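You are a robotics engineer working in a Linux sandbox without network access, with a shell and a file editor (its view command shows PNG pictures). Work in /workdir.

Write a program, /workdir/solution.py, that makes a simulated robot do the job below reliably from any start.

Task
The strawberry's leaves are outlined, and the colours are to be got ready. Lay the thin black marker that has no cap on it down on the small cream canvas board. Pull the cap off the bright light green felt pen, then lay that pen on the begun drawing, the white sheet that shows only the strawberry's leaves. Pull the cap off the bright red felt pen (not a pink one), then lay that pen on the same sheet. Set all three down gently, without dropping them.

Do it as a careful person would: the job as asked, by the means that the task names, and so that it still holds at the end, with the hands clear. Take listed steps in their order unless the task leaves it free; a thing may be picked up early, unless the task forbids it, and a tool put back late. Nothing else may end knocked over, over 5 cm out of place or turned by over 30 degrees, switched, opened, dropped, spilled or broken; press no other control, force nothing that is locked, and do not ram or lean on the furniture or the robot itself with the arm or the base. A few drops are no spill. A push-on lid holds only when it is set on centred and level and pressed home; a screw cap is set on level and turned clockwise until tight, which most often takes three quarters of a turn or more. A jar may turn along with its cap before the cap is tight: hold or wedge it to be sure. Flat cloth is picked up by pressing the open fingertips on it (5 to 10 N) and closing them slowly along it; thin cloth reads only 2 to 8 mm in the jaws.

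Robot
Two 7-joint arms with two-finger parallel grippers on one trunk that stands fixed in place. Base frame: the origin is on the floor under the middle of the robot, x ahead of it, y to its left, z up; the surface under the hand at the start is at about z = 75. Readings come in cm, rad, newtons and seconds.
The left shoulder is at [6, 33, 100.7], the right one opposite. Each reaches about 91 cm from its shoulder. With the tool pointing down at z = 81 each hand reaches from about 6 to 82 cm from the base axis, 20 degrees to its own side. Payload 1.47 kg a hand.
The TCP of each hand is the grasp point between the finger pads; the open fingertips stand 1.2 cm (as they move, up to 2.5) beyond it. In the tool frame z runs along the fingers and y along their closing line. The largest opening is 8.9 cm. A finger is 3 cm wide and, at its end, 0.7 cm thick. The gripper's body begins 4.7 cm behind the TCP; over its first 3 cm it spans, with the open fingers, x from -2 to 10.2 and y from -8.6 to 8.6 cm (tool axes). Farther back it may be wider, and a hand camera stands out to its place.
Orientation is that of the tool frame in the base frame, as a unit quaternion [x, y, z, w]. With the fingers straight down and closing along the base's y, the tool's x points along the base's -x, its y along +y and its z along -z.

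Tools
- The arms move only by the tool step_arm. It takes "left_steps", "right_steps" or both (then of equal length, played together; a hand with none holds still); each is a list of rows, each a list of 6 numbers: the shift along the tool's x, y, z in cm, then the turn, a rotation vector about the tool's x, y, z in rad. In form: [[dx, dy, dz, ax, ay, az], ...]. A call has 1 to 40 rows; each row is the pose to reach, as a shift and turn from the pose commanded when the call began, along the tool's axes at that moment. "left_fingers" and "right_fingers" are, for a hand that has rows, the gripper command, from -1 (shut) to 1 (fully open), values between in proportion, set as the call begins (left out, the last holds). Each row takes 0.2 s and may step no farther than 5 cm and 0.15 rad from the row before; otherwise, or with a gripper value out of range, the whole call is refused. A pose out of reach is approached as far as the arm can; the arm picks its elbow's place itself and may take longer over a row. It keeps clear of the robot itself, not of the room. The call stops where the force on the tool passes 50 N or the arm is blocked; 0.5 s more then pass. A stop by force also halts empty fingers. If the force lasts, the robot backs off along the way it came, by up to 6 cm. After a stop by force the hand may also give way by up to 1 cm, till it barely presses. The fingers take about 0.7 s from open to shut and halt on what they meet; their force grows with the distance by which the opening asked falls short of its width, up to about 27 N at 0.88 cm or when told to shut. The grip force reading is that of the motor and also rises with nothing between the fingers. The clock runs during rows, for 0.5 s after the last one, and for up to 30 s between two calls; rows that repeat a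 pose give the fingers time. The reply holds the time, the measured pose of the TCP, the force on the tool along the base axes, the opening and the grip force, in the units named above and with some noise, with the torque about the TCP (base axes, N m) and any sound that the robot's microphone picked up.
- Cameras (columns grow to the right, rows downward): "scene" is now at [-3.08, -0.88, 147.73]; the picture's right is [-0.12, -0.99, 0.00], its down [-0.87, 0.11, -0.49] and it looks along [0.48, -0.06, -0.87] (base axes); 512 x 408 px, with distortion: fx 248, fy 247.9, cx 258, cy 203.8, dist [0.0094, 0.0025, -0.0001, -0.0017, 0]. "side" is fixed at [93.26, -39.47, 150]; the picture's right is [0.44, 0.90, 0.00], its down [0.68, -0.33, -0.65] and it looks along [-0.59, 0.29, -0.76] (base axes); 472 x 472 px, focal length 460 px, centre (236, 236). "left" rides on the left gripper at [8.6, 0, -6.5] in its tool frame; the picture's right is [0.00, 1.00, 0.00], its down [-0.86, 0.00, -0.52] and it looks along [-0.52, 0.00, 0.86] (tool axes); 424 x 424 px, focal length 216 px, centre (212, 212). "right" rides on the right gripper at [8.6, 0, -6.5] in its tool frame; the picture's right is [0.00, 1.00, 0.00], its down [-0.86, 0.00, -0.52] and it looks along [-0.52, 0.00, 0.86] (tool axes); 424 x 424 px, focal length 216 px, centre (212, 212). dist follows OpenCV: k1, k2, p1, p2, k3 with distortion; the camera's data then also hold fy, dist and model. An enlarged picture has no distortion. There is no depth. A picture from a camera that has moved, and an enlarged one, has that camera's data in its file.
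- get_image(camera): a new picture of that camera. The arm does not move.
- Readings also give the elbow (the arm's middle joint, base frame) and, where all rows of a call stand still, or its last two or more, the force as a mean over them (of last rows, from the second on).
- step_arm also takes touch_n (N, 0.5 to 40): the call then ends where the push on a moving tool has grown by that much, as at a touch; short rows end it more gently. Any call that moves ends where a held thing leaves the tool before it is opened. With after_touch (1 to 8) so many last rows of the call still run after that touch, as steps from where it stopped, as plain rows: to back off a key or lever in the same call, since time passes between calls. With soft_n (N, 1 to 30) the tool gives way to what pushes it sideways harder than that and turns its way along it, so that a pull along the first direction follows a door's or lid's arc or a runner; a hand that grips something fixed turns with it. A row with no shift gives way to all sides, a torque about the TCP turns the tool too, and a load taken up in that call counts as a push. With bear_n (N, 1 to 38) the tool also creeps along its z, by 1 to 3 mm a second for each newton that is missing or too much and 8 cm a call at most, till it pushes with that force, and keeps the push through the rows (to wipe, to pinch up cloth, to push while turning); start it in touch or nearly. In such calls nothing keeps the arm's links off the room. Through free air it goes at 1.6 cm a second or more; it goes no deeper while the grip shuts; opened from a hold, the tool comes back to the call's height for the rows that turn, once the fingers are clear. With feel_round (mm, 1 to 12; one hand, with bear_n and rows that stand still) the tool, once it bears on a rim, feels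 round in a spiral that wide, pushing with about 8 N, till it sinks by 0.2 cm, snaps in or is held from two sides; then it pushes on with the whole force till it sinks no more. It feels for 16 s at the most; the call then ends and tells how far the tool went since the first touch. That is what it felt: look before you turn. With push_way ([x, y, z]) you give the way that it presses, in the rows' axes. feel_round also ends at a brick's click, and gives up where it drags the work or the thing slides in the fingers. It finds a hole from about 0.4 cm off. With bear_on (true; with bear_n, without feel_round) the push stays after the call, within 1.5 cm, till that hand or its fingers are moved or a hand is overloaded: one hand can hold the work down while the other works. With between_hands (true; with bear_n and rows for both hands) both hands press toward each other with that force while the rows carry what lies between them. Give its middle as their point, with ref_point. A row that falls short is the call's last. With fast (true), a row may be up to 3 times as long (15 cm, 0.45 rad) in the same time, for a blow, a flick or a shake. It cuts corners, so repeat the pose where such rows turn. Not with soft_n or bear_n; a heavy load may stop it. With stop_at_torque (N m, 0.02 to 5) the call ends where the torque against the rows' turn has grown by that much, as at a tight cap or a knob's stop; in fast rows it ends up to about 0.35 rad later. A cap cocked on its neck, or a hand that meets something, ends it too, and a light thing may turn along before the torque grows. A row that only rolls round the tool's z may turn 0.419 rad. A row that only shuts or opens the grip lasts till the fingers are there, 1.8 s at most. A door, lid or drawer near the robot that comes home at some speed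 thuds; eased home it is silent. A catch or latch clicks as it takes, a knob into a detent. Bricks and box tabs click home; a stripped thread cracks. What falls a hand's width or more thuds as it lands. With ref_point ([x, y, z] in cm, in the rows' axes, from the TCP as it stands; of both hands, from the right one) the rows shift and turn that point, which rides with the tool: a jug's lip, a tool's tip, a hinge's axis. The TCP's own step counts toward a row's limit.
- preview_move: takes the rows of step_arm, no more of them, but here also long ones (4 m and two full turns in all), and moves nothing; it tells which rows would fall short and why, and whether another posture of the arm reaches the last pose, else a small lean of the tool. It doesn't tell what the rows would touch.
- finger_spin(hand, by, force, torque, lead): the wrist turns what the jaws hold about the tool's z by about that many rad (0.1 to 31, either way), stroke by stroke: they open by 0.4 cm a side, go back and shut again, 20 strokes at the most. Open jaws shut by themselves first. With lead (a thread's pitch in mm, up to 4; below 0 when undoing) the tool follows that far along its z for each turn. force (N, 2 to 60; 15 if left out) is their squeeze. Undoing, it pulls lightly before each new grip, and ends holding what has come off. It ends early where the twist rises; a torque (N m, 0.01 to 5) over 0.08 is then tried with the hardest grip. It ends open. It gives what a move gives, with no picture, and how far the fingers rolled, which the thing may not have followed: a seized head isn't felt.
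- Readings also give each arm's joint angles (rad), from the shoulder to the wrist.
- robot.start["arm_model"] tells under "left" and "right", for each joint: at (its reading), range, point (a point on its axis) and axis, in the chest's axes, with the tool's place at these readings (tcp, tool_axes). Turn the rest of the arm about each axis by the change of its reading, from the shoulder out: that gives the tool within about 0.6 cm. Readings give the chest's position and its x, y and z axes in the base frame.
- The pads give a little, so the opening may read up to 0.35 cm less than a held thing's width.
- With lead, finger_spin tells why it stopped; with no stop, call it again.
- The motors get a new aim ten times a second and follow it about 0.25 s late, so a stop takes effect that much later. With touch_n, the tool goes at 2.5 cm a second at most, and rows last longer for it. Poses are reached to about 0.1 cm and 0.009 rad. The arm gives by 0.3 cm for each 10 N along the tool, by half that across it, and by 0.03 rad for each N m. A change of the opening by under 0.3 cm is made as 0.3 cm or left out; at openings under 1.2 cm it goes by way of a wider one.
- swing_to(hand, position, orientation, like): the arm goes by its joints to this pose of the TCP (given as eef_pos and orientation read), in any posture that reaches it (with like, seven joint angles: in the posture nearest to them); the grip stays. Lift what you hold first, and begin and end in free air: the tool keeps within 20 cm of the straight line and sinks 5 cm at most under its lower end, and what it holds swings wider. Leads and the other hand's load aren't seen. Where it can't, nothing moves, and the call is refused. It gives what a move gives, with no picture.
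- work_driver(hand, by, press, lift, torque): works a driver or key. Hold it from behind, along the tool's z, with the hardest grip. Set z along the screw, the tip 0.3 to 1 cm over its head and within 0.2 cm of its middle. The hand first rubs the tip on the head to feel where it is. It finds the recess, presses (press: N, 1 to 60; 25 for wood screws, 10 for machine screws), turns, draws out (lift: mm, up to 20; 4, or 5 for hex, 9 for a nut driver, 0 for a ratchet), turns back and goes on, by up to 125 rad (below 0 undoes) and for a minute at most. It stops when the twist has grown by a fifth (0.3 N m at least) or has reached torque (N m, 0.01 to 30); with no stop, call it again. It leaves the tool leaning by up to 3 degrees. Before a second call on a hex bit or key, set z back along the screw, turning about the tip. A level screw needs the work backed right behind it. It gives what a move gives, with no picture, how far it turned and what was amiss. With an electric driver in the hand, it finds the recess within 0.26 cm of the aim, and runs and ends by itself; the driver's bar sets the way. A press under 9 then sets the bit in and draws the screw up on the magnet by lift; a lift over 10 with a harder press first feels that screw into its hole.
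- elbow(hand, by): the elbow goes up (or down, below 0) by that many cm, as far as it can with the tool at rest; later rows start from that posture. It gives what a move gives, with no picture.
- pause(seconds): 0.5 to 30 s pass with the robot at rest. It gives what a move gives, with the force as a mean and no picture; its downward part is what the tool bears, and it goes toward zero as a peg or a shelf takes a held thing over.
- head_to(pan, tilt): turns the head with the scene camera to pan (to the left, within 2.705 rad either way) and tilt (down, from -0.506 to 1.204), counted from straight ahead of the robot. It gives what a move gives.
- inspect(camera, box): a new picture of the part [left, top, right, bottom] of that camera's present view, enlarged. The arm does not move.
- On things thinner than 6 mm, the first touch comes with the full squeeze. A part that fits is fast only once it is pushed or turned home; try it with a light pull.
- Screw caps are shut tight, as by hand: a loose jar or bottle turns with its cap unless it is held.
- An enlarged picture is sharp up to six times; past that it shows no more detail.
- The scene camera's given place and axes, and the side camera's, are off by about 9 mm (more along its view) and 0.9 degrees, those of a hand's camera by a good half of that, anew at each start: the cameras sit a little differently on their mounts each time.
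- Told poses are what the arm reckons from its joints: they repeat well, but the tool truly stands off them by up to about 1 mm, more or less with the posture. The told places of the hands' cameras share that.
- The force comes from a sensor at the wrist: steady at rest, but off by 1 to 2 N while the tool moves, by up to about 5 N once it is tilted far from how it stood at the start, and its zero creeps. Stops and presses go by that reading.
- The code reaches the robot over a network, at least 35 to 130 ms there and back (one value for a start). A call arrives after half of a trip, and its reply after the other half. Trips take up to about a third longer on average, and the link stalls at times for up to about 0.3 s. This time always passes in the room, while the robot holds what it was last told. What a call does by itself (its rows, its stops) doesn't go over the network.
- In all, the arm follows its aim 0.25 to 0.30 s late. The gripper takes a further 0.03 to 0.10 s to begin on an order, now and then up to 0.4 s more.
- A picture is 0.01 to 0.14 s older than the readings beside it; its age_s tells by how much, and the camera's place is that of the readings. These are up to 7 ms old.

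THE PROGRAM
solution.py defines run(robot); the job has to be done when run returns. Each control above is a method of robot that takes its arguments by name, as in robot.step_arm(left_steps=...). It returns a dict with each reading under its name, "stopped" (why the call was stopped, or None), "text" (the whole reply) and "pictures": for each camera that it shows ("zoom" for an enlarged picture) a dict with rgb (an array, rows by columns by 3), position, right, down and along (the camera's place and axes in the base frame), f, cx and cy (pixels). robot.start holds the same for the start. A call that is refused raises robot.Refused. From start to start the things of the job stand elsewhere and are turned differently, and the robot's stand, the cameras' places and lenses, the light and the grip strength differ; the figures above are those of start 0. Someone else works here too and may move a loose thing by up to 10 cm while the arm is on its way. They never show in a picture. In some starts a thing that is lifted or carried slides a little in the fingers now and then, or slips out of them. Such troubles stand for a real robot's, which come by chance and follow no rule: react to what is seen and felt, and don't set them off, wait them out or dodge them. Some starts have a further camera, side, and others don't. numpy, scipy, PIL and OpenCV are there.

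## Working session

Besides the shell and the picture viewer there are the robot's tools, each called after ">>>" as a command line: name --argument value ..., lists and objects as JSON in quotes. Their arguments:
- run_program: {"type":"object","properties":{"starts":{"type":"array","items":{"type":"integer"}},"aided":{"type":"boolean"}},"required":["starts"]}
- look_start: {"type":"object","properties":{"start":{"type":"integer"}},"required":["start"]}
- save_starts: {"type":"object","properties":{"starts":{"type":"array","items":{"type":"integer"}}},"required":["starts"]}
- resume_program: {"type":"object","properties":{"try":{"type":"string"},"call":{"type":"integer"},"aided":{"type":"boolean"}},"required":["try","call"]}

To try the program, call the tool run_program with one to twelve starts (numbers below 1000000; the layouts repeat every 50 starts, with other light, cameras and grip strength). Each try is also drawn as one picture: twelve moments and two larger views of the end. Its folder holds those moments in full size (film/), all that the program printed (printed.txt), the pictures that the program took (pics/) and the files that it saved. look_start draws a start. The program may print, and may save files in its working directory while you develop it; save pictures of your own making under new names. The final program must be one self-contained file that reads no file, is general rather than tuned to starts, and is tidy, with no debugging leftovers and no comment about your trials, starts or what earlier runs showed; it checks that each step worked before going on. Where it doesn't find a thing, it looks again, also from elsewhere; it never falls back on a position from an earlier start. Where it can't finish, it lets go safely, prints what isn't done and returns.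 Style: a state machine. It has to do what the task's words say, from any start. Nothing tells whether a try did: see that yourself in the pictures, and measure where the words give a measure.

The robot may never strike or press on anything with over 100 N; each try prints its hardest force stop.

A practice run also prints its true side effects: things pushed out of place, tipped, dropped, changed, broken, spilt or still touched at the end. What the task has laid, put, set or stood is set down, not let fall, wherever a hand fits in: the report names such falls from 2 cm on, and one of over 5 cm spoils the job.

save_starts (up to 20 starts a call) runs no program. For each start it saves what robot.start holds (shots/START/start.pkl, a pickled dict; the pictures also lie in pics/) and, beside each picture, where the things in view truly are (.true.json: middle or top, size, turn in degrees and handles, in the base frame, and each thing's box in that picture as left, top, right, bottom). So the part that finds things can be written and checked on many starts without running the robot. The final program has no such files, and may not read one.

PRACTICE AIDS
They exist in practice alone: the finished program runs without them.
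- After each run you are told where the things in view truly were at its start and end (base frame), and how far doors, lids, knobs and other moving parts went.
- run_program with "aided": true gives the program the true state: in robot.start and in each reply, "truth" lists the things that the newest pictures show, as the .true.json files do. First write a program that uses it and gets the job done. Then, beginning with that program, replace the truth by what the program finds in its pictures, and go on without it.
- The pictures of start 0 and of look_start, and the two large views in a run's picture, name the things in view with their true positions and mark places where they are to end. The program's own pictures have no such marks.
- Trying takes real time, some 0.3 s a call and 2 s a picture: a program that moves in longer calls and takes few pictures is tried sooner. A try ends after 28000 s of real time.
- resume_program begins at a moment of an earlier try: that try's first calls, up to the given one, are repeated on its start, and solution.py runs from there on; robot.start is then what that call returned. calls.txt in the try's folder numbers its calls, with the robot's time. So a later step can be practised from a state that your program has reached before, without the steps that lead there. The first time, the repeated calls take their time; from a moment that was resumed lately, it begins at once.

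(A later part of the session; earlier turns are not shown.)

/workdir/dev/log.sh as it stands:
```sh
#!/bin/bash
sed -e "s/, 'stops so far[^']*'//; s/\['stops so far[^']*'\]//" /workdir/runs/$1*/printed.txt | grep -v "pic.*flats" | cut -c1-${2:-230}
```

```bash
cd /workdir/dev && ls ../runs; ./log.sh 008_start2 200 | head -220
```

```text
003_start2
004_start2
005_start2
006_start2
007_start1
007_start2
008_start1
008_start2
== survey 
     6.1 step_ l n20 (46.36,34.42) h22.13 y-68 l-0 gap 8.89 F[-0.1, -0.3, 0.2] q[0.2, -0.2, -0.2, 2.2, -0.1, 1.2, -1.2] 
    10.8 step_ l n20 (32.15,59.16) h16.99 y45 l-0 gap 8.89 F[0.1, -0.3, -0.2] q[-0.3, -0.3, -0.4, 2.4, -0.2, 1.0, 0.1] 
    12.1 swing l n0 (32.18,59.16) h17.03 y45 l-0 gap 8.89 F[0.1, -0.3, -0.1] q[-0.7, -0.3, -0.1, 2.4, -0.0, 1.0, 0.0] 
    17.5 swing r n0 (32.17,-59.13) h17.03 y-45 l-0 gap 8.89 F[0.2, 0.2, -0.2] q[-2.5, 0.9, 2.0, 2.4, -0.8, 1.4, 0.7] 
  pic3 rod black marker (62.17,-19.16) a52.2 L11.49 w1.15
== make_plan black marker
== approach black marker
    22.2 step_ r n18 (62.04,-19.19) h8.70 y52 l0 gap 8.89 F[-0.1, 0.0, -0.2] q[-0.7, 1.0, 1.3, 1.6, -1.0, 1.3, -0.1] 
  pic4 rod black marker (65.34,-17.81) a52.3 L11.84 w0.95
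== survey black marker
    26.7 step_ r n18 (32.29,-59.17) h17.27 y-45 l-0 gap 8.89 F[-0.2, 0.2, -0.1] q[-2.6, 0.9, 2.0, 2.4, -0.8, 1.4, 0.7] 
  pic5 rod black marker (65.30,-17.85) a52.3 L11.44 w1.15
== make_plan black marker
== approach black marker
    32.2 step_ r n20 (65.11,-17.77) h8.70 y52 l0 gap 8.89 F[-0.5, 0.1, 0.2] q[-0.6, 1.1, 1.3, 1.5, -1.0, 1.4, -0.1] 
  pic7 rod black marker (65.36,-17.70) a52.1 L11.75 w0.95
== pick_up black marker
    33.7 step_ r n1 (65.13,-17.76) h8.71 y52 l0 gap 3.27 F[-0.2, 0.2, 0.0] q[-0.6, 1.1, 1.3, 1.5, -1.0, 1.4, -0.1] 
    35.2 step_ r n4 (65.30,-17.78) h1.97 y52 l0 gap 3.27 F[-0.4, -0.3, -0.1] q[-0.5, 1.1, 1.2, 1.5, -1.1, 1.3, -0.1] 
    38.3 step_ r n12 (65.41,-17.68) h0.26 y52 l0 gap 3.27 F[-0.1, -0.1, 0.1] q[-0.5, 1.2, 1.2, 1.5, -1.1, 1.2, -0.1] 
    39.6 step_ r n1 (65.43,-17.68) h0.28 y52 l0 gap 1.03 F[-0.3, 0.0, 0.3] q[-0.5, 1.2, 1.2, 1.5, -1.1, 1.2, -0.1] 
    40.9 step_ r n3 (65.42,-17.74) h3.02 y52 l0 gap 0.99 F[-0.1, 0.0, -0.4] q[-0.5, 1.1, 1.2, 1.5, -1.1, 1.3, -0.1] 
== carry black marker
    45.3 step_ r n19 (38.20,18.85) h2.96 y106 l0 gap 0.99 F[0.0, 0.1, -0.3] q[0.2, 1.2, 1.3, 1.5, -1.2, 1.3, -0.2] 
== set_down black marker
    49.5 step_ r n16 (37.09,19.06) h0.82 y107 l0 gap 0.99 F[-0.2, 0.1, -0.1] q[0.2, 1.2, 1.3, 1.5, -1.2, 1.3, -0.2] 
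    50.6 step_ r n1 (37.08,19.07) h0.90 y107 l0 gap 2.32 F[-0.1, 0.3, 0.3] q[0.2, 1.2, 1.3, 1.5, -1.2, 1.3, -0.2] 
    52.1 step_ r n4 (37.15,19.10) h8.97 y107 l0 gap 2.32 F[0.1, 0.0, -0.6] q[0.2, 1.1, 1.4, 1.5, -1.1, 1.4, -0.3] 
== survey black marker
    53.6 step_ r n1 (37.16,19.10) h8.95 y107 l0 gap 8.89 F[0.1, -0.2, -0.1] q[0.2, 1.1, 1.4, 1.5, -1.1, 1.4, -0.3] 
    57.6 step_ r n17 (54.59,-26.93) h13.10 y31 l-0 gap 8.89 F[-0.3, -0.1, -0.1] q[-1.1, 0.9, 1.6, 2.0, -0.9, 1.3, 0.2] 
    61.7 step_ r n17 (32.31,-59.17) h17.09 y-45 l-0 gap 8.89 F[-0.5, 0.1, -0.2] q[-2.5, 1.0, 2.0, 2.3, -0.9, 1.4, 0.7] 
  pic9 rod black marker (38.65,18.96) a-73.5 L11.72 w1.05
  pic11 ink 7.8
  pic9 rod green pen (36.73,-11.51) a-0.8 L14.36 w1.45
== make_plan green pen
== approach green pen
    66.8 step_ r n16 (36.56,-11.62) h8.80 y-1 l0 gap 8.89 F[-0.4, 0.1, 0.1] q[-1.2, 0.5, 1.9, 2.5, -0.6, 0.9, 1.1] 
  pic12 rod green pen (35.63,-12.02) a0.2 L14.66 w1.35
  capped True
== uncap green pen
    68.7 step_ r n1 (36.57,-11.62) h8.88 y-1 l0 gap 3.57 F[0.1, -0.1, 0.1] q[-1.2, 0.5, 1.9, 2.5, -0.6, 0.9, 1.1] 
    70.5 step_ r n5 (41.44,-11.98) h1.96 y0 l12 gap 3.57 F[-0.3, 0.3, 0.4] q[-0.7, 0.6, 1.2, 2.2, -0.6, 1.0, 0.9] 
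    73.6 step_ r n12 (41.44,-11.99) h0.25 y0 l12 gap 3.57 F[-0.3, 0.1, 0.3] q[-0.6, 0.7, 1.2, 2.2, -0.6, 0.9, 0.9] 
    74.9 step_ r n1 (41.45,-11.99) h0.25 y0 l12 gap 1.29 F[-0.2, 0.3, 0.2] q[-0.6, 0.7, 1.2, 2.2, -0.6, 0.9, 0.9] 
    78.6 swing l n0 (32.00,16.02) h13.05 y-180 l0 gap 8.89 F[0.1, 0.1, -0.3] q[0.7, -0.5, -0.1, 2.7, -0.1, 0.9, -2.5] 
    81.3 step_ l n10 (29.70,-12.06) h8.93 y-180 l12 gap 8.89 F[-0.3, -0.5, -0.6] q[1.0, 0.2, 0.2, 2.1, -0.3, 0.8, -1.7] 
    82.8 step_ l n1 (29.69,-12.11) h8.92 y-180 l12 gap 3.57 F[0.4, -0.4, -0.4] q[1.0, 0.2, 0.2, 2.1, -0.3, 0.8, -1.7] 
    84.3 step_ l n4 (29.93,-11.97) h1.98 y-180 l12 gap 3.57 F[-0.3, -0.3, -0.7] q[1.0, 0.3, 0.1, 2.2, -0.4, 0.6, -1.7] 
    87.4 step_ l n12 (29.86,-12.07) h0.26 y-180 l12 gap 3.57 F[0.1, -0.3, -0.1] q[1.0, 0.4, 0.1, 2.2, -0.5, 0.6, -1.6] 
    88.5 step_ l n1 (29.85,-12.07) h0.27 y-180 l12 gap 1.29 F[0.0, -0.1, -0.1] q[1.0, 0.4, 0.1, 2.2, -0.5, 0.6, -1.6] 
    93.6 step_ r n22 (46.91,-11.92) h0.27 y0 l12 gap 1.29 F[-0.5, 0.0, 0.5] q[-0.5, 0.8, 1.1, 2.0, -0.7, 1.0, 0.9] ['heard: pop']
    94.7 step_ l n1 (29.81,-12.10) h0.30 y-180 l12 gap 2.58 F[0.4, -0.3, -0.6] q[1.0, 0.4, 0.1, 2.2, -0.5, 0.6, -1.6] 
    96.2 step_ l n4 (29.76,-12.10) h8.94 y-180 l12 gap 2.58 F[0.3, -0.1, -0.2] q[1.0, 0.2, 0.2, 2.1, -0.3, 0.8, -1.7] 
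    97.3 step_ r n1 (46.91,-11.94) h0.27 y0 l12 gap 2.58 F[-0.4, 0.0, 0.4] q[-0.5, 0.8, 1.1, 2.0, -0.7, 1.0, 0.9] 
    98.8 step_ r n4 (46.93,-12.01) h8.99 y0 l12 gap 2.58 F[-0.2, 0.0, -0.3] q[-0.7, 0.6, 1.2, 2.0, -0.5, 1.2, 0.8] 
== survey green pen
   100.0 step_ l n1 (29.79,-12.08) h8.98 y-180 l12 gap 8.89 F[0.4, 0.0, -0.1] q[1.0, 0.2, 0.2, 2.1, -0.3, 0.8, -1.7] 
   104.9 step_ l n20 (49.60,26.43) h12.97 y-67 l6 gap 8.89 F[0.0, -0.2, 0.4] q[0.5, 0.0, -0.3, 2.2, -0.1, 1.0, -0.9] 
   109.5 step_ l n20 (32.25,59.13) h17.02 y45 l-0 gap 8.89 F[0.2, -0.3, 0.2] q[-0.1, -0.4, -0.6, 2.4, -0.3, 1.1, 0.2] 
   111.1 swing l n0 (32.18,59.16) h17.01 y45 l0 gap 8.89 F[0.1, -0.6, -0.1] q[-0.7, -0.3, -0.1, 2.4, -0.0, 1.0, 0.0] 
   112.4 step_ r n1 (46.93,-11.96) h8.95 y0 l12 gap 8.89 F[-0.4, 0.1, 0.5] q[-0.7, 0.6, 1.2, 2.0, -0.5, 1.2, 0.8] 
   116.5 step_ r n17 (32.36,-59.19) h17.23 y-45 l-0 gap 8.89 F[-0.8, -0.1, -0.2] q[-2.6, 0.8, 2.1, 2.4, -0.7, 1.3, 0.6] 
  pic14 rod black marker (37.55,18.44) a-73.6 L11.77 w1.05
  pic14 rod green pen (41.39,-12.04) a-0.5 L13.42 w1.45
== make_plan green pen
== approach green pen
   121.0 step_ r n16 (41.21,-12.05) h8.82 y-0 l0 gap 8.89 F[-0.4, -0.2, -0.1] q[-1.4, 0.1, 1.9, 2.4, -0.1, 0.8, 0.7] 
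  pic16 rod green pen (41.88,-11.96) a0.5 L13.06 w1.35
  capped False
== pick_up green pen
   122.6 step_ r n1 (41.19,-12.04) h8.82 y-0 l0 gap 3.65 F[-0.4, 0.1, 0.0] q[-1.4, 0.1, 1.9, 2.4, -0.1, 0.8, 0.7] 
   124.1 step_ r n4 (41.92,-12.04) h1.93 y1 l0 gap 3.65 F[0.0, -0.2, 0.0] q[-1.5, -0.3, 2.1, 2.4, 0.4, 0.6, 0.2] 
   127.2 step_ r n12 (41.81,-11.93) h0.28 y1 l0 gap 3.65 F[-0.3, 0.0, 0.1] q[-1.6, -0.3, 2.2, 2.4, 0.5, 0.6, 0.1] 
   128.5 step_ r n1 (41.81,-11.92) h0.28 y1 l0 gap 1.29 F[-0.4, 0.1, 0.2] q[-1.6, -0.3, 2.2, 2.4, 0.5, 0.6, 0.1] 
   129.8 step_ r n3 (41.77,-11.91) h3.00 y1 l0 gap 1.29 F[-0.3, -0.2, 0.2] q[-1.5, -0.3, 2.0, 2.4, 0.4, 0.6, 0.2] 
== carry green pen
   133.7 step_ r n16 (61.09,-12.69) h2.91 y88 l0 gap 1.29 F[-0.6, 0.2, -0.1] q[-2.3, -0.7, 2.6, 1.7, 0.4, 0.9, -1.5] 
== set_down green pen
   134.9 step_ r n2 (61.19,-12.85) h2.34 y88 l0 gap 1.29 F[-0.2, -0.1, 0.4] q[-2.3, -0.7, 2.6, 1.7, 0.4, 0.9, -1.5] 
   138.2 step_ r n13 (61.07,-12.78) h0.47 y88 l0 gap 1.29 F[0.0, 0.0, 0.2] q[-2.3, -0.7, 2.6, 1.7, 0.5, 0.9, -1.5] 
   139.3 step_ r n1 (61.03,-12.78) h0.48 y88 l0 gap 2.55 F[-0.2, 0.3, 0.1] q[-2.3, -0.7, 2.6, 1.7, 0.5, 0.9, -1.5] 
   140.8 step_ r n4 (61.03,-12.77) h9.00 y88 l0 gap 2.55 F[-0.5, -0.1, 0.3] q[-2.3, -0.6, 2.5, 1.7, 0.4, 1.0, -1.4] 
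== survey green pen
   142.0 step_ r n1 (61.03,-12.76) h8.97 y88 l0 gap 8.89 F[-0.2, 0.0, 0.2] q[-2.3, -0.6, 2.5, 1.7, 0.4, 1.0, -1.4] 
   147.5 step_ r n24 (32.33,-59.27) h17.24 y-45 l-0 gap 8.89 F[-0.5, 0.2, 0.3] q[-2.8, 0.6, 2.1, 2.4, -0.6, 1.2, 0.5] 
  pic18 rod black marker (38.05,18.50) a-73.6 L11.77 w1.05
  pic18 rod green pen (60.81,-13.13) a87.8 L13.28 w1.65
  pic18 rod red pen (36.03,-21.84) a-0.6 L14.31 w1.40
== make_plan red pen
== approach red pen
   151.8 step_ r n13 (35.87,-21.79) h8.88 y-0 l0 gap 8.89 F[-0.2, 0.2, 0.2] q[-2.1, 0.4, 2.5, 2.7, -0.4, 0.8, 0.6] 
  pic20 rod red pen (35.66,-22.00) a0.2 L14.54 w1.30
  capped True
== uncap red pen
   153.4 step_ r n1 (35.88,-21.84) h8.89 y-0 l0 gap 3.61 F[-0.2, 0.1, 0.1] q[-2.1, 0.4, 2.5, 2.7, -0.4, 0.8, 0.6] 
   155.2 step_ r n5 (41.43,-21.94) h1.95 y0 l12 gap 3.61 F[-0.4, 0.1, -0.1] q[-2.0, -0.2, 2.3, 2.4, 0.3, 0.8, 0.1] 
   158.4 step_ r n12 (41.45,-22.03) h0.29 y0 l12 gap 3.61 F[-0.1, 0.2, 0.3] q[-2.1, -0.3, 2.3, 2.4, 0.3, 0.8, 0.0] 
   159.4 step_ r n1 (41.45,-22.03) h0.29 y0 l12 gap 1.29 F[-0.4, 0.1, 0.3] q[-2.1, -0.3, 2.3, 2.4, 0.3, 0.8, 0.0] 
   163.1 swing l n0 (32.00,16.01) h12.99 y180 l0 gap 8.89 F[0.3, -0.1, -0.2] q[0.7, -0.5, -0.1, 2.7, -0.1, 0.9, -2.5] 
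   166.0 step_ l n13 (32.58,-15.71) h9.74 y-180 l10 gap 8.89 F[0.0, -0.6, -0.1] q[1.0, 0.3, 0.1, 1.9, -0.3, 0.8, -1.8] ['left hand out of reach, approached as far as the arm can: row 11 (row 11: the a
UNCAP: the left hand did not get to [ 30. -22.]
== recover red pen
   167.1 step_ r n1 (41.45,-22.05) h0.29 y0 l12 gap 2.58 F[-0.4, 0.0, 0.0] q[-2.1, -0.3, 2.3, 2.4, 0.3, 0.8, 0.0] 
   168.6 step_ r n4 (41.42,-22.04) h8.94 y0 l12 gap 2.58 F[-0.1, 0.0, 0.2] q[-1.9, 0.0, 2.2, 2.3, 0.0, 1.0, 0.2] 
   173.3 step_ l n20 (52.00,26.31) h13.19 y-67 l5 gap 8.89 F[0.0, -0.1, -0.5] q[0.5, 0.1, -0.3, 2.1, -0.0, 1.0, -1.0] 
   177.9 step_ l n20 (32.38,59.31) h16.98 y45 l0 gap 8.89 F[0.1, -0.1, -0.1] q[-0.0, -0.4, -0.7, 2.4, -0.3, 1.1, 0.2] 
   179.6 swing l n0 (32.24,59.20) h17.00 y45 l-0 gap 8.89 F[0.0, -0.3, -0.2] q[-0.7, -0.3, -0.1, 2.4, -0.0, 1.0, 0.0] 
   181.1 step_ r n1 (41.45,-22.04) h8.96 y0 l12 gap 8.89 F[-0.5, -0.3, 0.1] q[-1.9, 0.0, 2.2, 2.3, 0.0, 1.0, 0.2] 
   184.2 step_ r n12 (32.26,-59.10) h17.17 y-45 l0 gap 8.89 F[-0.1, 0.1, -0.1] q[-2.8, 0.6, 2.1, 2.4, -0.6, 1.2, 0.5] 
== survey red pen
  pic21 rod black marker (37.68,18.34) a-73.5 L11.77 w1.05
  pic21 rod green pen (60.45,-13.30) a87.5 L13.19 w1.65
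  pic21 rod red pen (35.67,-22.08) a-0.2 L14.27 w1.40
== make_plan red pen
== approach red pen
   188.1 step_ r n13 (35.53,-22.10) h8.80 y-0 l0 gap 8.89 F[-0.3, 0.1, 0.9] q[-2.1, 0.5, 2.5, 2.7, -0.4, 0.8, 0.6] 
  pic22 rod red pen (35.71,-22.06) a0.6 L14.51 w1.30
  capped True
== uncap red pen
   189.6 step_ r n1 (35.55,-22.11) h8.90 y-0 l0 gap 3.61 F[-0.4, 0.1, -0.1] q[-2.1, 0.5, 2.5, 2.7, -0.4, 0.8, 0.6] 
   191.3 step_ r n5 (41.49,-22.07) h1.95 y1 l12 gap 3.61 F[-0.2, 0.0, -0.3] q[-2.0, -0.2, 2.3, 2.4, 0.3, 0.8, 0.0] 
   194.4 step_ r n12 (41.37,-21.91) h0.21 y1 l12 gap 3.61 F[-0.2, 0.1, 0.5] q[-2.0, -0.3, 2.3, 2.4, 0.4, 0.8, -0.0] 
   195.7 step_ r n1 (41.37,-21.91) h0.22 y1 l12 gap 1.29 F[-0.3, 0.2, 0.4] q[-2.0, -0.3, 2.3, 2.4, 0.4, 0.8, -0.0] 
   199.3 swing l n0 (31.95,15.98) h12.98 y-180 l0 gap 8.89 F[0.2, -0.2, 0.2] q[0.7, -0.5, -0.1, 2.7, -0.1, 0.9, -2.5] 
   202.3 step_ l n13 (33.00,-14.83) h9.58 y-179 l10 gap 8.89 F[0.2, 0.3, -0.1] q[1.0, 0.3, 0.1, 1.9, -0.3, 0.8, -1.8] ['left hand out of reach, approached as far as the arm can: row 11 (row 11: the ar
UNCAP: the left hand did not get to [ 30. -22.]
== recover red pen
   203.3 step_ r n1 (41.47,-21.94) h0.22 y1 l12 gap 2.58 F[-0.6, 0.2, 0.2] q[-2.0, -0.3, 2.3, 2.4, 0.4, 0.8, -0.0] 
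   204.9 step_ r n4 (41.52,-21.95) h9.04 y1 l12 gap 2.58 F[-0.3, 0.2, 0.1] q[-1.9, 0.0, 2.1, 2.3, 0.0, 1.0, 0.2] 
   209.5 step_ l n20 (51.56,26.79) h13.34 y-67 l5 gap 8.89 F[0.1, -0.1, 0.3] q[0.5, 0.1, -0.3, 2.1, -0.1, 1.0, -1.0] 
   214.2 step_ l n20 (32.21,59.20) h16.99 y45 l-0 gap 8.89 F[-0.2, -0.2, -0.2] q[-0.1, -0.4, -0.7, 2.4, -0.3, 1.1, 0.2] 
   215.8 swing l n0 (32.18,59.17) h16.98 y45 l-0 gap 8.89 F[-0.1, 0.0, 0.1] q[-0.7, -0.3, -0.1, 2.4, -0.0, 1.0, 0.0] 
   217.4 step_ r n1 (41.51,-21.94) h9.01 y1 l12 gap 8.89 F[-0.5, 0.1, 0.5] q[-1.9, 0.0, 2.1, 2.3, 0.0, 1.0, 0.2] 
   220.4 step_ r n12 (32.20,-59.15) h17.07 y-45 l0 gap 8.89 F[-0.3, 0.2, 0.0] q[-2.8, 0.6, 2.1, 2.4, -0.6, 1.2, 0.5] 
== survey red pen
  pic23 rod black marker (37.73,18.36) a-73.5 L11.77 w1.05
  pic23 rod green pen (60.50,-13.27) a87.5 L13.19 w1.65
  pic23 rod red pen (35.72,-22.01) a0.2 L14.27 w1.40
== make_plan red pen
== approach red pen
   224.5 step_ r n13 (35.56,-22.00) h8.94 y0 l0 gap 8.89 F[-0.3, 0.1, 0.1] q[-2.1, 0.4, 2.5, 2.7, -0.4, 0.8, 0.6] 
  pic24 rod red pen (35.64,-22.02) a1.0 L14.56 w1.30
  capped True
== pick_up red pen
   226.1 step_ r n1 (35.57,-22.03) h8.94 y1 l0 gap 3.57 F[0.0, 0.1, 0.2] q[-2.1, 0.5, 2.5, 2.7, -0.4, 0.8, 0.6] 
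   227.6 step_ r n4 (35.69,-22.08) h2.02 y1 l0 gap 3.57 F[-0.3, -0.3, 0.5] q[-2.1, 0.2, 2.4, 2.8, -0.3, 0.5, 0.5] 
   231.0 step_ r n13 (35.59,-22.04) h0.19 y1 l0 gap 3.57 F[0.0, 0.1, 0.3] q[-2.0, 0.1, 2.3, 2.8, -0.2, 0.4, 0.5] 
   232.3 step_ r n1 (35.59,-22.02) h0.20 y1 l0 gap 1.29 F[-0.1, 0.1, 0.4] q[-2.0, 0.1, 2.3, 2.8, -0.2, 0.4, 0.5] 
   233.6 step_ r n3 (35.65,-21.99) h3.04 y1 l0 gap 1.29 F[-0.5, 0.0, -0.1] q[-2.1, 0.3, 2.4, 2.8, -0.3, 0.6, 0.6] 
== carry red pen
   234.9 step_ r n3 (35.93,-17.00) h2.94 y0 l0 gap 1.29 F[-0.4, -0.2, -0.1] q[-1.9, 0.1, 2.4, 2.7, -0.2, 0.6, 0.6] 
== set_down red pen
   236.1 step_ r n2 (36.02,-17.00) h2.15 y0 l0 gap 1.29 F[-0.2, 0.1, 0.2] q[-1.9, 0.1, 2.4, 2.7, -0.2, 0.5, 0.6] 
   239.2 step_ r n12 (36.01,-17.00) h0.40 y0 l0 gap 1.29 F[-0.1, -0.3, 0.2] q[-1.8, 0.0, 2.3, 2.7, -0.1, 0.5, 0.5] 
   240.3 step_ r n1 (36.00,-17.00) h0.40 y0 l0 gap 2.55 F[-0.2, -0.2, 0.3] q[-1.8, 0.0, 2.3, 2.7, -0.1, 0.5, 0.5] 
   241.8 step_ r n4 (36.03,-17.04) h9.06 y0 l0 gap 2.55 F[-0.5, 0.2, 0.1] q[-2.0, 0.3, 2.5, 2.6, -0.3, 0.8, 0.7] 
== survey red pen
   243.3 step_ r n1 (36.05,-17.04) h9.04 y0 l0 gap 8.85 F[-0.3, 0.2, 0.2] q[-2.0, 0.3, 2.5, 2.6, -0.3, 0.8, 0.7] 
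   246.8 step_ r n14 (32.28,-59.13) h17.06 y-45 l-0 gap 8.85 F[0.3, 0.1, -0.5] q[-2.8, 0.6, 2.1, 2.4, -0.6, 1.2, 0.5] 
  pic26 rod black marker (37.64,18.34) a-73.5 L11.77 w1.05
  pic26 rod green pen (60.39,-13.28) a87.6 L13.19 w1.65
  pic26 rod red pen (36.11,-17.06) a-0.3 L14.21 w1.35
== make_plan red pen
== approach red pen
   250.8 step_ r n14 (35.93,-17.09) h8.85 y-0 l0 gap 8.85 F[0.2, -0.2, 0.0] q[-2.0, 0.3, 2.5, 2.6, -0.3, 0.8, 0.7] 
  pic27 rod red pen (36.08,-17.03) a0.5 L14.51 w1.35
  capped True
== uncap red pen
   252.4 step_ r n1 (35.95,-17.10) h8.86 y-0 l0 gap 3.61 F[-0.1, 0.0, 0.2] q[-2.0, 0.3, 2.5, 2.6, -0.3, 0.8, 0.7] 
   254.1 step_ r n5 (41.80,-16.91) h2.03 y0 l12 gap 3.61 F[0.3, 0.1, 0.1] q[-2.0, -0.3, 2.3, 2.3, 0.4, 0.9, 0.1] 
   257.4 step_ r n13 (41.80,-17.05) h0.26 y0 l12 gap 3.61 F[-0.3, 0.1, 0.1] q[-2.0, -0.3, 2.4, 2.3, 0.4, 0.8, 0.1] 
   258.6 step_ r n1 (41.80,-17.05) h0.25 y0 l12 gap 1.29 F[-0.2, 0.1, 0.2] q[-2.0, -0.3, 2.4, 2.3, 0.4, 0.8, 0.1] 
   262.3 swing l n0 (31.95,16.07) h13.00 y180 l0 gap 8.89 F[0.2, -0.4, 0.0] q[0.7, -0.5, -0.1, 2.7, -0.1, 0.9, -2.5] 
   265.0 step_ l n12 (32.52,-11.83) h9.49 y-180 l10 gap 8.89 F[0.0, -0.6, -0.5] q[0.9, 0.2, 0.2, 2.1, -0.3, 0.8, -1.8] ['left hand out of reach, approached as far as the arm can: row 10 (row 10: the a
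UNCAP: the left hand did not get to [ 30. -17.]
== recover red pen
   266.1 step_ r n1 (41.80,-17.07) h0.25 y0 l12 gap 2.58 F[-0.4, -0.1, 0.2] q[-2.0, -0.3, 2.4, 2.3, 0.4, 0.8, 0.1] 
   267.6 step_ r n4 (41.80,-17.06) h9.01 y0 l12 gap 2.58 F[-0.6, 0.1, -0.3] q[-1.9, -0.1, 2.2, 2.3, 0.2, 1.0, 0.3] 
   272.3 step_ l n20 (50.10,27.45) h13.25 y-67 l5 gap 8.89 F[0.2, -0.4, -0.1] q[0.4, 0.0, -0.3, 2.2, -0.1, 1.0, -1.0] 
   277.0 step_ l n20 (32.16,59.11) h17.01 y45 l0 gap 8.89 F[0.2, -0.5, -0.2] q[-0.1, -0.4, -0.6, 2.4, -0.3, 1.1, 0.2] 
   278.6 swing l n0 (32.21,59.15) h16.93 y45 l0 gap 8.89 F[-0.1, -0.3, -0.1] q[-0.7, -0.3, -0.1, 2.4, -0.0, 1.0, 0.0] 
   279.8 step_ r n1 (41.81,-17.05) h8.98 y0 l12 gap 8.89 F[-0.3, 0.1, 0.0] q[-1.9, -0.1, 2.2, 2.3, 0.2, 1.0, 0.3] 
   283.5 step_ r n14 (32.36,-59.10) h17.17 y-45 l-0 gap 8.89 F[0.0, 0.1, -0.4] q[-2.8, 0.6, 2.1, 2.4, -0.6, 1.2, 0.5] 
== survey red pen
  pic28 rod black marker (37.61,18.37) a-73.6 L11.77 w1.05
  pic28 rod green pen (60.36,-13.25) a87.6 L13.19 w1.65
  pic28 rod red pen (36.06,-17.15) a-0.0 L14.26 w1.35
== make_plan red pen
== approach red pen
   287.8 step_ r n14 (35.91,-17.14) h8.81 y0 l0 gap 8.89 F[-0.3, 0.3, 0.1] q[-2.1, 0.3, 2.5, 2.6, -0.3, 0.8, 0.7] 
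  pic30 rod red pen (36.08,-17.15) a0.8 L14.55 w1.35
  capped True
== uncap red pen
   289.6 step_ r n1 (35.88,-17.22) h8.81 y0 l0 gap 3.57 F[-0.5, 0.2, 0.0] q[-2.1, 0.3, 2.5, 2.6, -0.3, 0.8, 0.7] 
   291.3 step_ r n5 (41.87,-17.01) h1.98 y1 l12 gap 3.57 F[0.0, 0.2, -0.2] q[-2.0, -0.3, 2.4, 2.3, 0.3, 0.9, 0.1] 
   294.4 step_ r n12 (41.84,-17.08) h0.23 y1 l12 gap 3.57 F[-0.4, 0.0, 0.0] q[-2.1, -0.3, 2.4, 2.3, 0.4, 0.8, 0.1] 
   295.6 step_ r n1 (41.84,-17.09) h0.23 y1 l12 gap 1.29 F[-0.3, 0.2, -0.1] q[-2.1, -0.3, 2.4, 2.3, 0.4, 0.8, 0.1] 
   299.3 swing l n0 (31.96,15.98) h12.97 y-180 l-0 gap 8.89 F[0.3, -0.4, 0.3] q[0.7, -0.5, -0.1, 2.7, -0.1, 0.9, -2.5] 
   302.2 step_ l n12 (32.01,-13.05) h9.48 y-179 l11 gap 8.89 F[0.5, -0.3, -0.4] q[1.0, 0.3, 0.2, 2.0, -0.3, 0.8, -1.8] ['left hand out of reach, approached as far as the arm can: row 11 (row 11: the a
UNCAP: the left hand did not get to [ 30. -17.]
== recover red pen
   303.3 step_ r n1 (41.84,-17.10) h0.23 y1 l12 gap 2.58 F[-0.2, 0.1, 0.3] q[-2.1, -0.3, 2.4, 2.3, 0.4, 0.8, 0.1] 
   304.8 step_ r n4 (41.82,-17.08) h9.05 y1 l12 gap 2.58 F[-0.5, 0.0, -0.2] q[-1.9, -0.1, 2.3, 2.3, 0.1, 1.0, 0.3] 
   307.1 step_ l n20 (40.02,-4.22) h10.72 y-151 l10 gap 8.89 F[0.8, 0.4, -0.9] q[0.8, 0.2, 0.1, 2.1, -0.3, 0.9, -1.6] ['stops so far: 1, the hardest at 50 N', 'stopped in row 9 (right hand): the force
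RECOVER: the left hand did not get to [32. 59.]
   308.6 step_ r n1 (42.67,-16.93) h9.40 y-0 l13 gap 8.89 F[-0.7, -0.2, -0.3] q[-1.9, -0.1, 2.3, 2.2, 0.2, 1.1, 0.3] 
   312.1 step_ r n14 (32.16,-59.17) h16.92 y-45 l0 gap 8.89 F[0.1, 0.2, -0.2] q[-2.8, 0.6, 2.1, 2.4, -0.6, 1.2, 0.5] 
== survey red pen
   316.4 step_ l n18 (49.57,31.89) h13.84 y-53 l6 gap 8.89 F[0.1, -0.6, -0.2] q[0.4, 0.0, -0.3, 2.2, -0.1, 1.0, -0.8] 
   320.7 step_ l n18 (32.27,59.11) h17.03 y45 l0 gap 8.89 F[-0.2, -0.5, -0.1] q[-0.1, -0.4, -0.6, 2.4, -0.3, 1.1, 0.2] 
   322.2 swing l n0 (32.20,59.15) h16.98 y45 l0 gap 8.89 F[-0.3, -0.2, -0.5] q[-0.7, -0.3, -0.1, 2.4, -0.0, 1.0, 0.0] 
  pic31 rod black marker (37.64,18.34) a-73.5 L11.77 w1.05
  pic31 rod green pen (60.38,-13.27) a87.6 L13.24 w1.65
  pic31 rod red pen (36.06,-17.24) a0.4 L14.26 w1.35
== make_plan red pen
== approach red pen
   326.6 step_ r n14 (35.98,-17.27) h9.01 y1 l0 gap 8.89 F[-0.1, -0.1, -0.3] q[-2.0, 0.3, 2.5, 2.6, -0.3, 0.8, 0.7] 
  pic32 rod red pen (36.03,-17.23) a1.3 L14.56 w1.35
```

```bash
cd /workdir/dev && cat truth.py | head -30; python3 - <<'E'
import json,glob,collections
H=collections.defaultdict(list)
for s in range(30):
    seen={}
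    for f in glob.glob(f'/workdir/shots/{s}/pics/*.true.json'):
        d=json.load(open(f))
        items=d if isinstance(d,list) else d.get('things',d)
        for t in items:
            seen[t.get('name')]=t
    for n,t in seen.items():
        H[n].append(t)
for n,ts in H.items():
    print(n,len(ts),{k:v for k,v in ts[0].items() if k not in('name','box')})
E
```

```text
import json,glob,pickle,os
def things(s):
    out=[]
    for f in sorted(glob.glob(f'/workdir/shots/{s}/pics/*.true.json')):
        for t in json.load(open(f))['things']:
            if not any(o['name']==t['name'] and o['centre']==t['centre'] for o in out): out.append(t)
    return out
def start(s): return pickle.load(open(f'/workdir/shots/{s}/start.pkl','rb'))
fine marker 30 {'centre': [70.4, -17.6, 75.5], 'size': [1.0, 1.0, 12.4], 'yaw': 142.0, 'tilt': 90, 'foot_top_z': [75.0, 76.0]}
canvas board 30 {'centre': [32.7, 6.8, 75.2], 'size': [15.0, 10.0, 0.4], 'yaw': 68.0, 'tilt': 0, 'foot_top_z': [75.0, 75.4]}
lime felt pen 30 {'centre': [41.1, -12.0, 75.6], 'size': [1.3, 1.3, 13.9], 'yaw': -90.0, 'tilt': 90, 'foot_top_z': [75.0, 76.3]}
begun strawberry drawing 30 {'centre': [67.1, -12.6, 75.0], 'corners': [[77.2, -27.7, 75.0], [78.0, 2.0, 75.0], [57.0, 2.5, 75.0], [56.3, -27.1, 75.0]], 'top_z': 75.0, 'own_corners': [[57.0, 2.5, 75.0], [56.3, -27.1, 75.0], [77.2, -27.7, 75.0], [78.0, 2.0, 75.0]], 'lies_open': 1.0}
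felt pen 30 {'centre': [70.5, 10.5, 75.6], 'size': [1.3, 1.3, 13.9], 'yaw': -4.0, 'tilt': 90, 'foot_top_z': [75.0, 76.3]}
felt pen cap 29 {'centre': [35.3, -22.0, 75.6], 'size': [1.3, 1.3, 4.4], 'yaw': -90.0, 'tilt': 90, 'foot_top_z': [75.0, 76.3]}
forest felt pen 30 {'centre': [66.2, 10.3, 75.6], 'size': [1.3, 1.3, 13.9], 'yaw': -4.0, 'tilt': 90, 'foot_top_z': [74.7, 76.6]}
forest felt pen cap 28 {'centre': [65.8, 4.6, 75.6], 'size': [1.3, 1.3, 4.4], 'yaw': -4.0, 'tilt': 90, 'foot_top_z': [74.7, 76.6]}
sky felt pen 29 {'centre': [67.6, 10.5, 75.6], 'size': [1.3, 1.3, 13.9], 'yaw': -4.0, 'tilt': 90, 'foot_top_z': [75.0, 76.3]}
sky felt pen cap 29 {'centre': [67.2, 4.8, 75.6], 'size': [1.3, 1.3, 4.4], 'yaw': -4.0, 'tilt': 90, 'foot_top_z': [75.0, 76.3]}
navy felt pen 25 {'centre': [69.0, 10.5, 75.6], 'size': [1.3, 1.3, 13.9], 'yaw': 86.0, 'tilt': 90, 'foot_top_z': [75.0, 76.3]}
navy felt pen cap 28 {'centre': [68.5, 4.7, 75.6], 'size': [1.3, 1.3, 4.4], 'yaw': 86.0, 'tilt': 90, 'foot_top_z': [75.0, 76.3]}
lime felt pen cap 14 {'centre': [35.3, -12.0, 75.6], 'size': [1.3, 1.3, 4.4], 'yaw': -90.0, 'tilt': 90, 'foot_top_z': [75.0, 76.3]}
strawberry colouring page 11 {'centre': [58.5, -47.5, 75.0], 'corners': [[69.5, -62.0, 75.0], [68.5, -32.3, 75.0], [47.5, -33.0, 75.0], [48.5, -62.7, 75.0]], 'top_z': 75.0, 'own_corners': [[47.5, -33.0, 75.0], [48.5, -62.7, 75.0], [69.5, -62.0, 75.0], [68.5, -32.3, 75.0]], 'lies_open': 1.0}
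fine marker cap 11 {'centre': [70.8, -29.2, 75.7], 'size': [1.1, 1.3, 3.8], 'yaw': 70.0, 'tilt': 90, 'foot_top_z': [75.0, 76.3]}
ink pad 2 {'centre': [78.9, -29.0, 75.6], 'size': [11.0, 7.2, 1.1], 'yaw': -90.0, 'tilt': 0, 'foot_top_z': [75.0, 76.1]}
ink pad lid 1 {'centre': [86.3, -29.0, 75.3], 'moves': 'turns', 'axis': [0.0, 1.0, 0.0], 'pivot': [82.6, -29.0, 75.8], 'now': 180.0, 'shut_open': [0.0, 180.0]}
rubber stamp 1 {'centre': [85.0, -40.0, 78.7], 'size': [6.0, 2.9, 7.5], 'yaw': -78.0, 'tilt': 0, 'foot_top_z': [75.0, 82.5]}
cardboard medal 1 {'centre': [76.4, -48.0, 75.2], 'size': [9.0, 9.9, 0.5], 'yaw': -90.0, 'tilt': 0, 'foot_top_z': [74.9, 75.4]}
magenta felt pen cap 4 {'centre': [68.6, 15.2, 75.6], 'size': [1.3, 1.3, 4.4], 'yaw': -5.0, 'tilt': 90, 'foot_top_z': [74.7, 76.6]}
magenta felt pen 4 {'centre': [68.1, 9.5, 75.6], 'size': [1.3, 1.3, 13.9], 'yaw': -5.0, 'tilt': 90, 'foot_top_z': [74.7, 76.6]}
dot-to-dot sheet 2 {'centre': [58.0, 30.0, 75.0], 'corners': [[68.9, 36.8, 75.0], [47.9, 37.9, 75.0], [47.1, 23.2, 75.0], [68.1, 22.0, 75.0]], 'top_z': 75.0, 'own_corners': [[47.9, 37.9, 75.0], [47.1, 23.2, 75.0], [68.1, 22.0, 75.0], [68.9, 36.8, 75.0]], 'lies_open': 1.0}
eraser 1 {'centre': [74.5, 24.5, 75.6], 'size': [5.0, 2.1, 1.2], 'yaw': -65.0, 'tilt': 0, 'foot_top_z': [75.0, 76.2]}
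salmon felt pen 2 {'centre': [69.6, 10.2, 75.6], 'size': [1.3, 1.3, 13.9], 'yaw': -5.0, 'tilt': 90, 'foot_top_z': [75.0, 76.3]}
```

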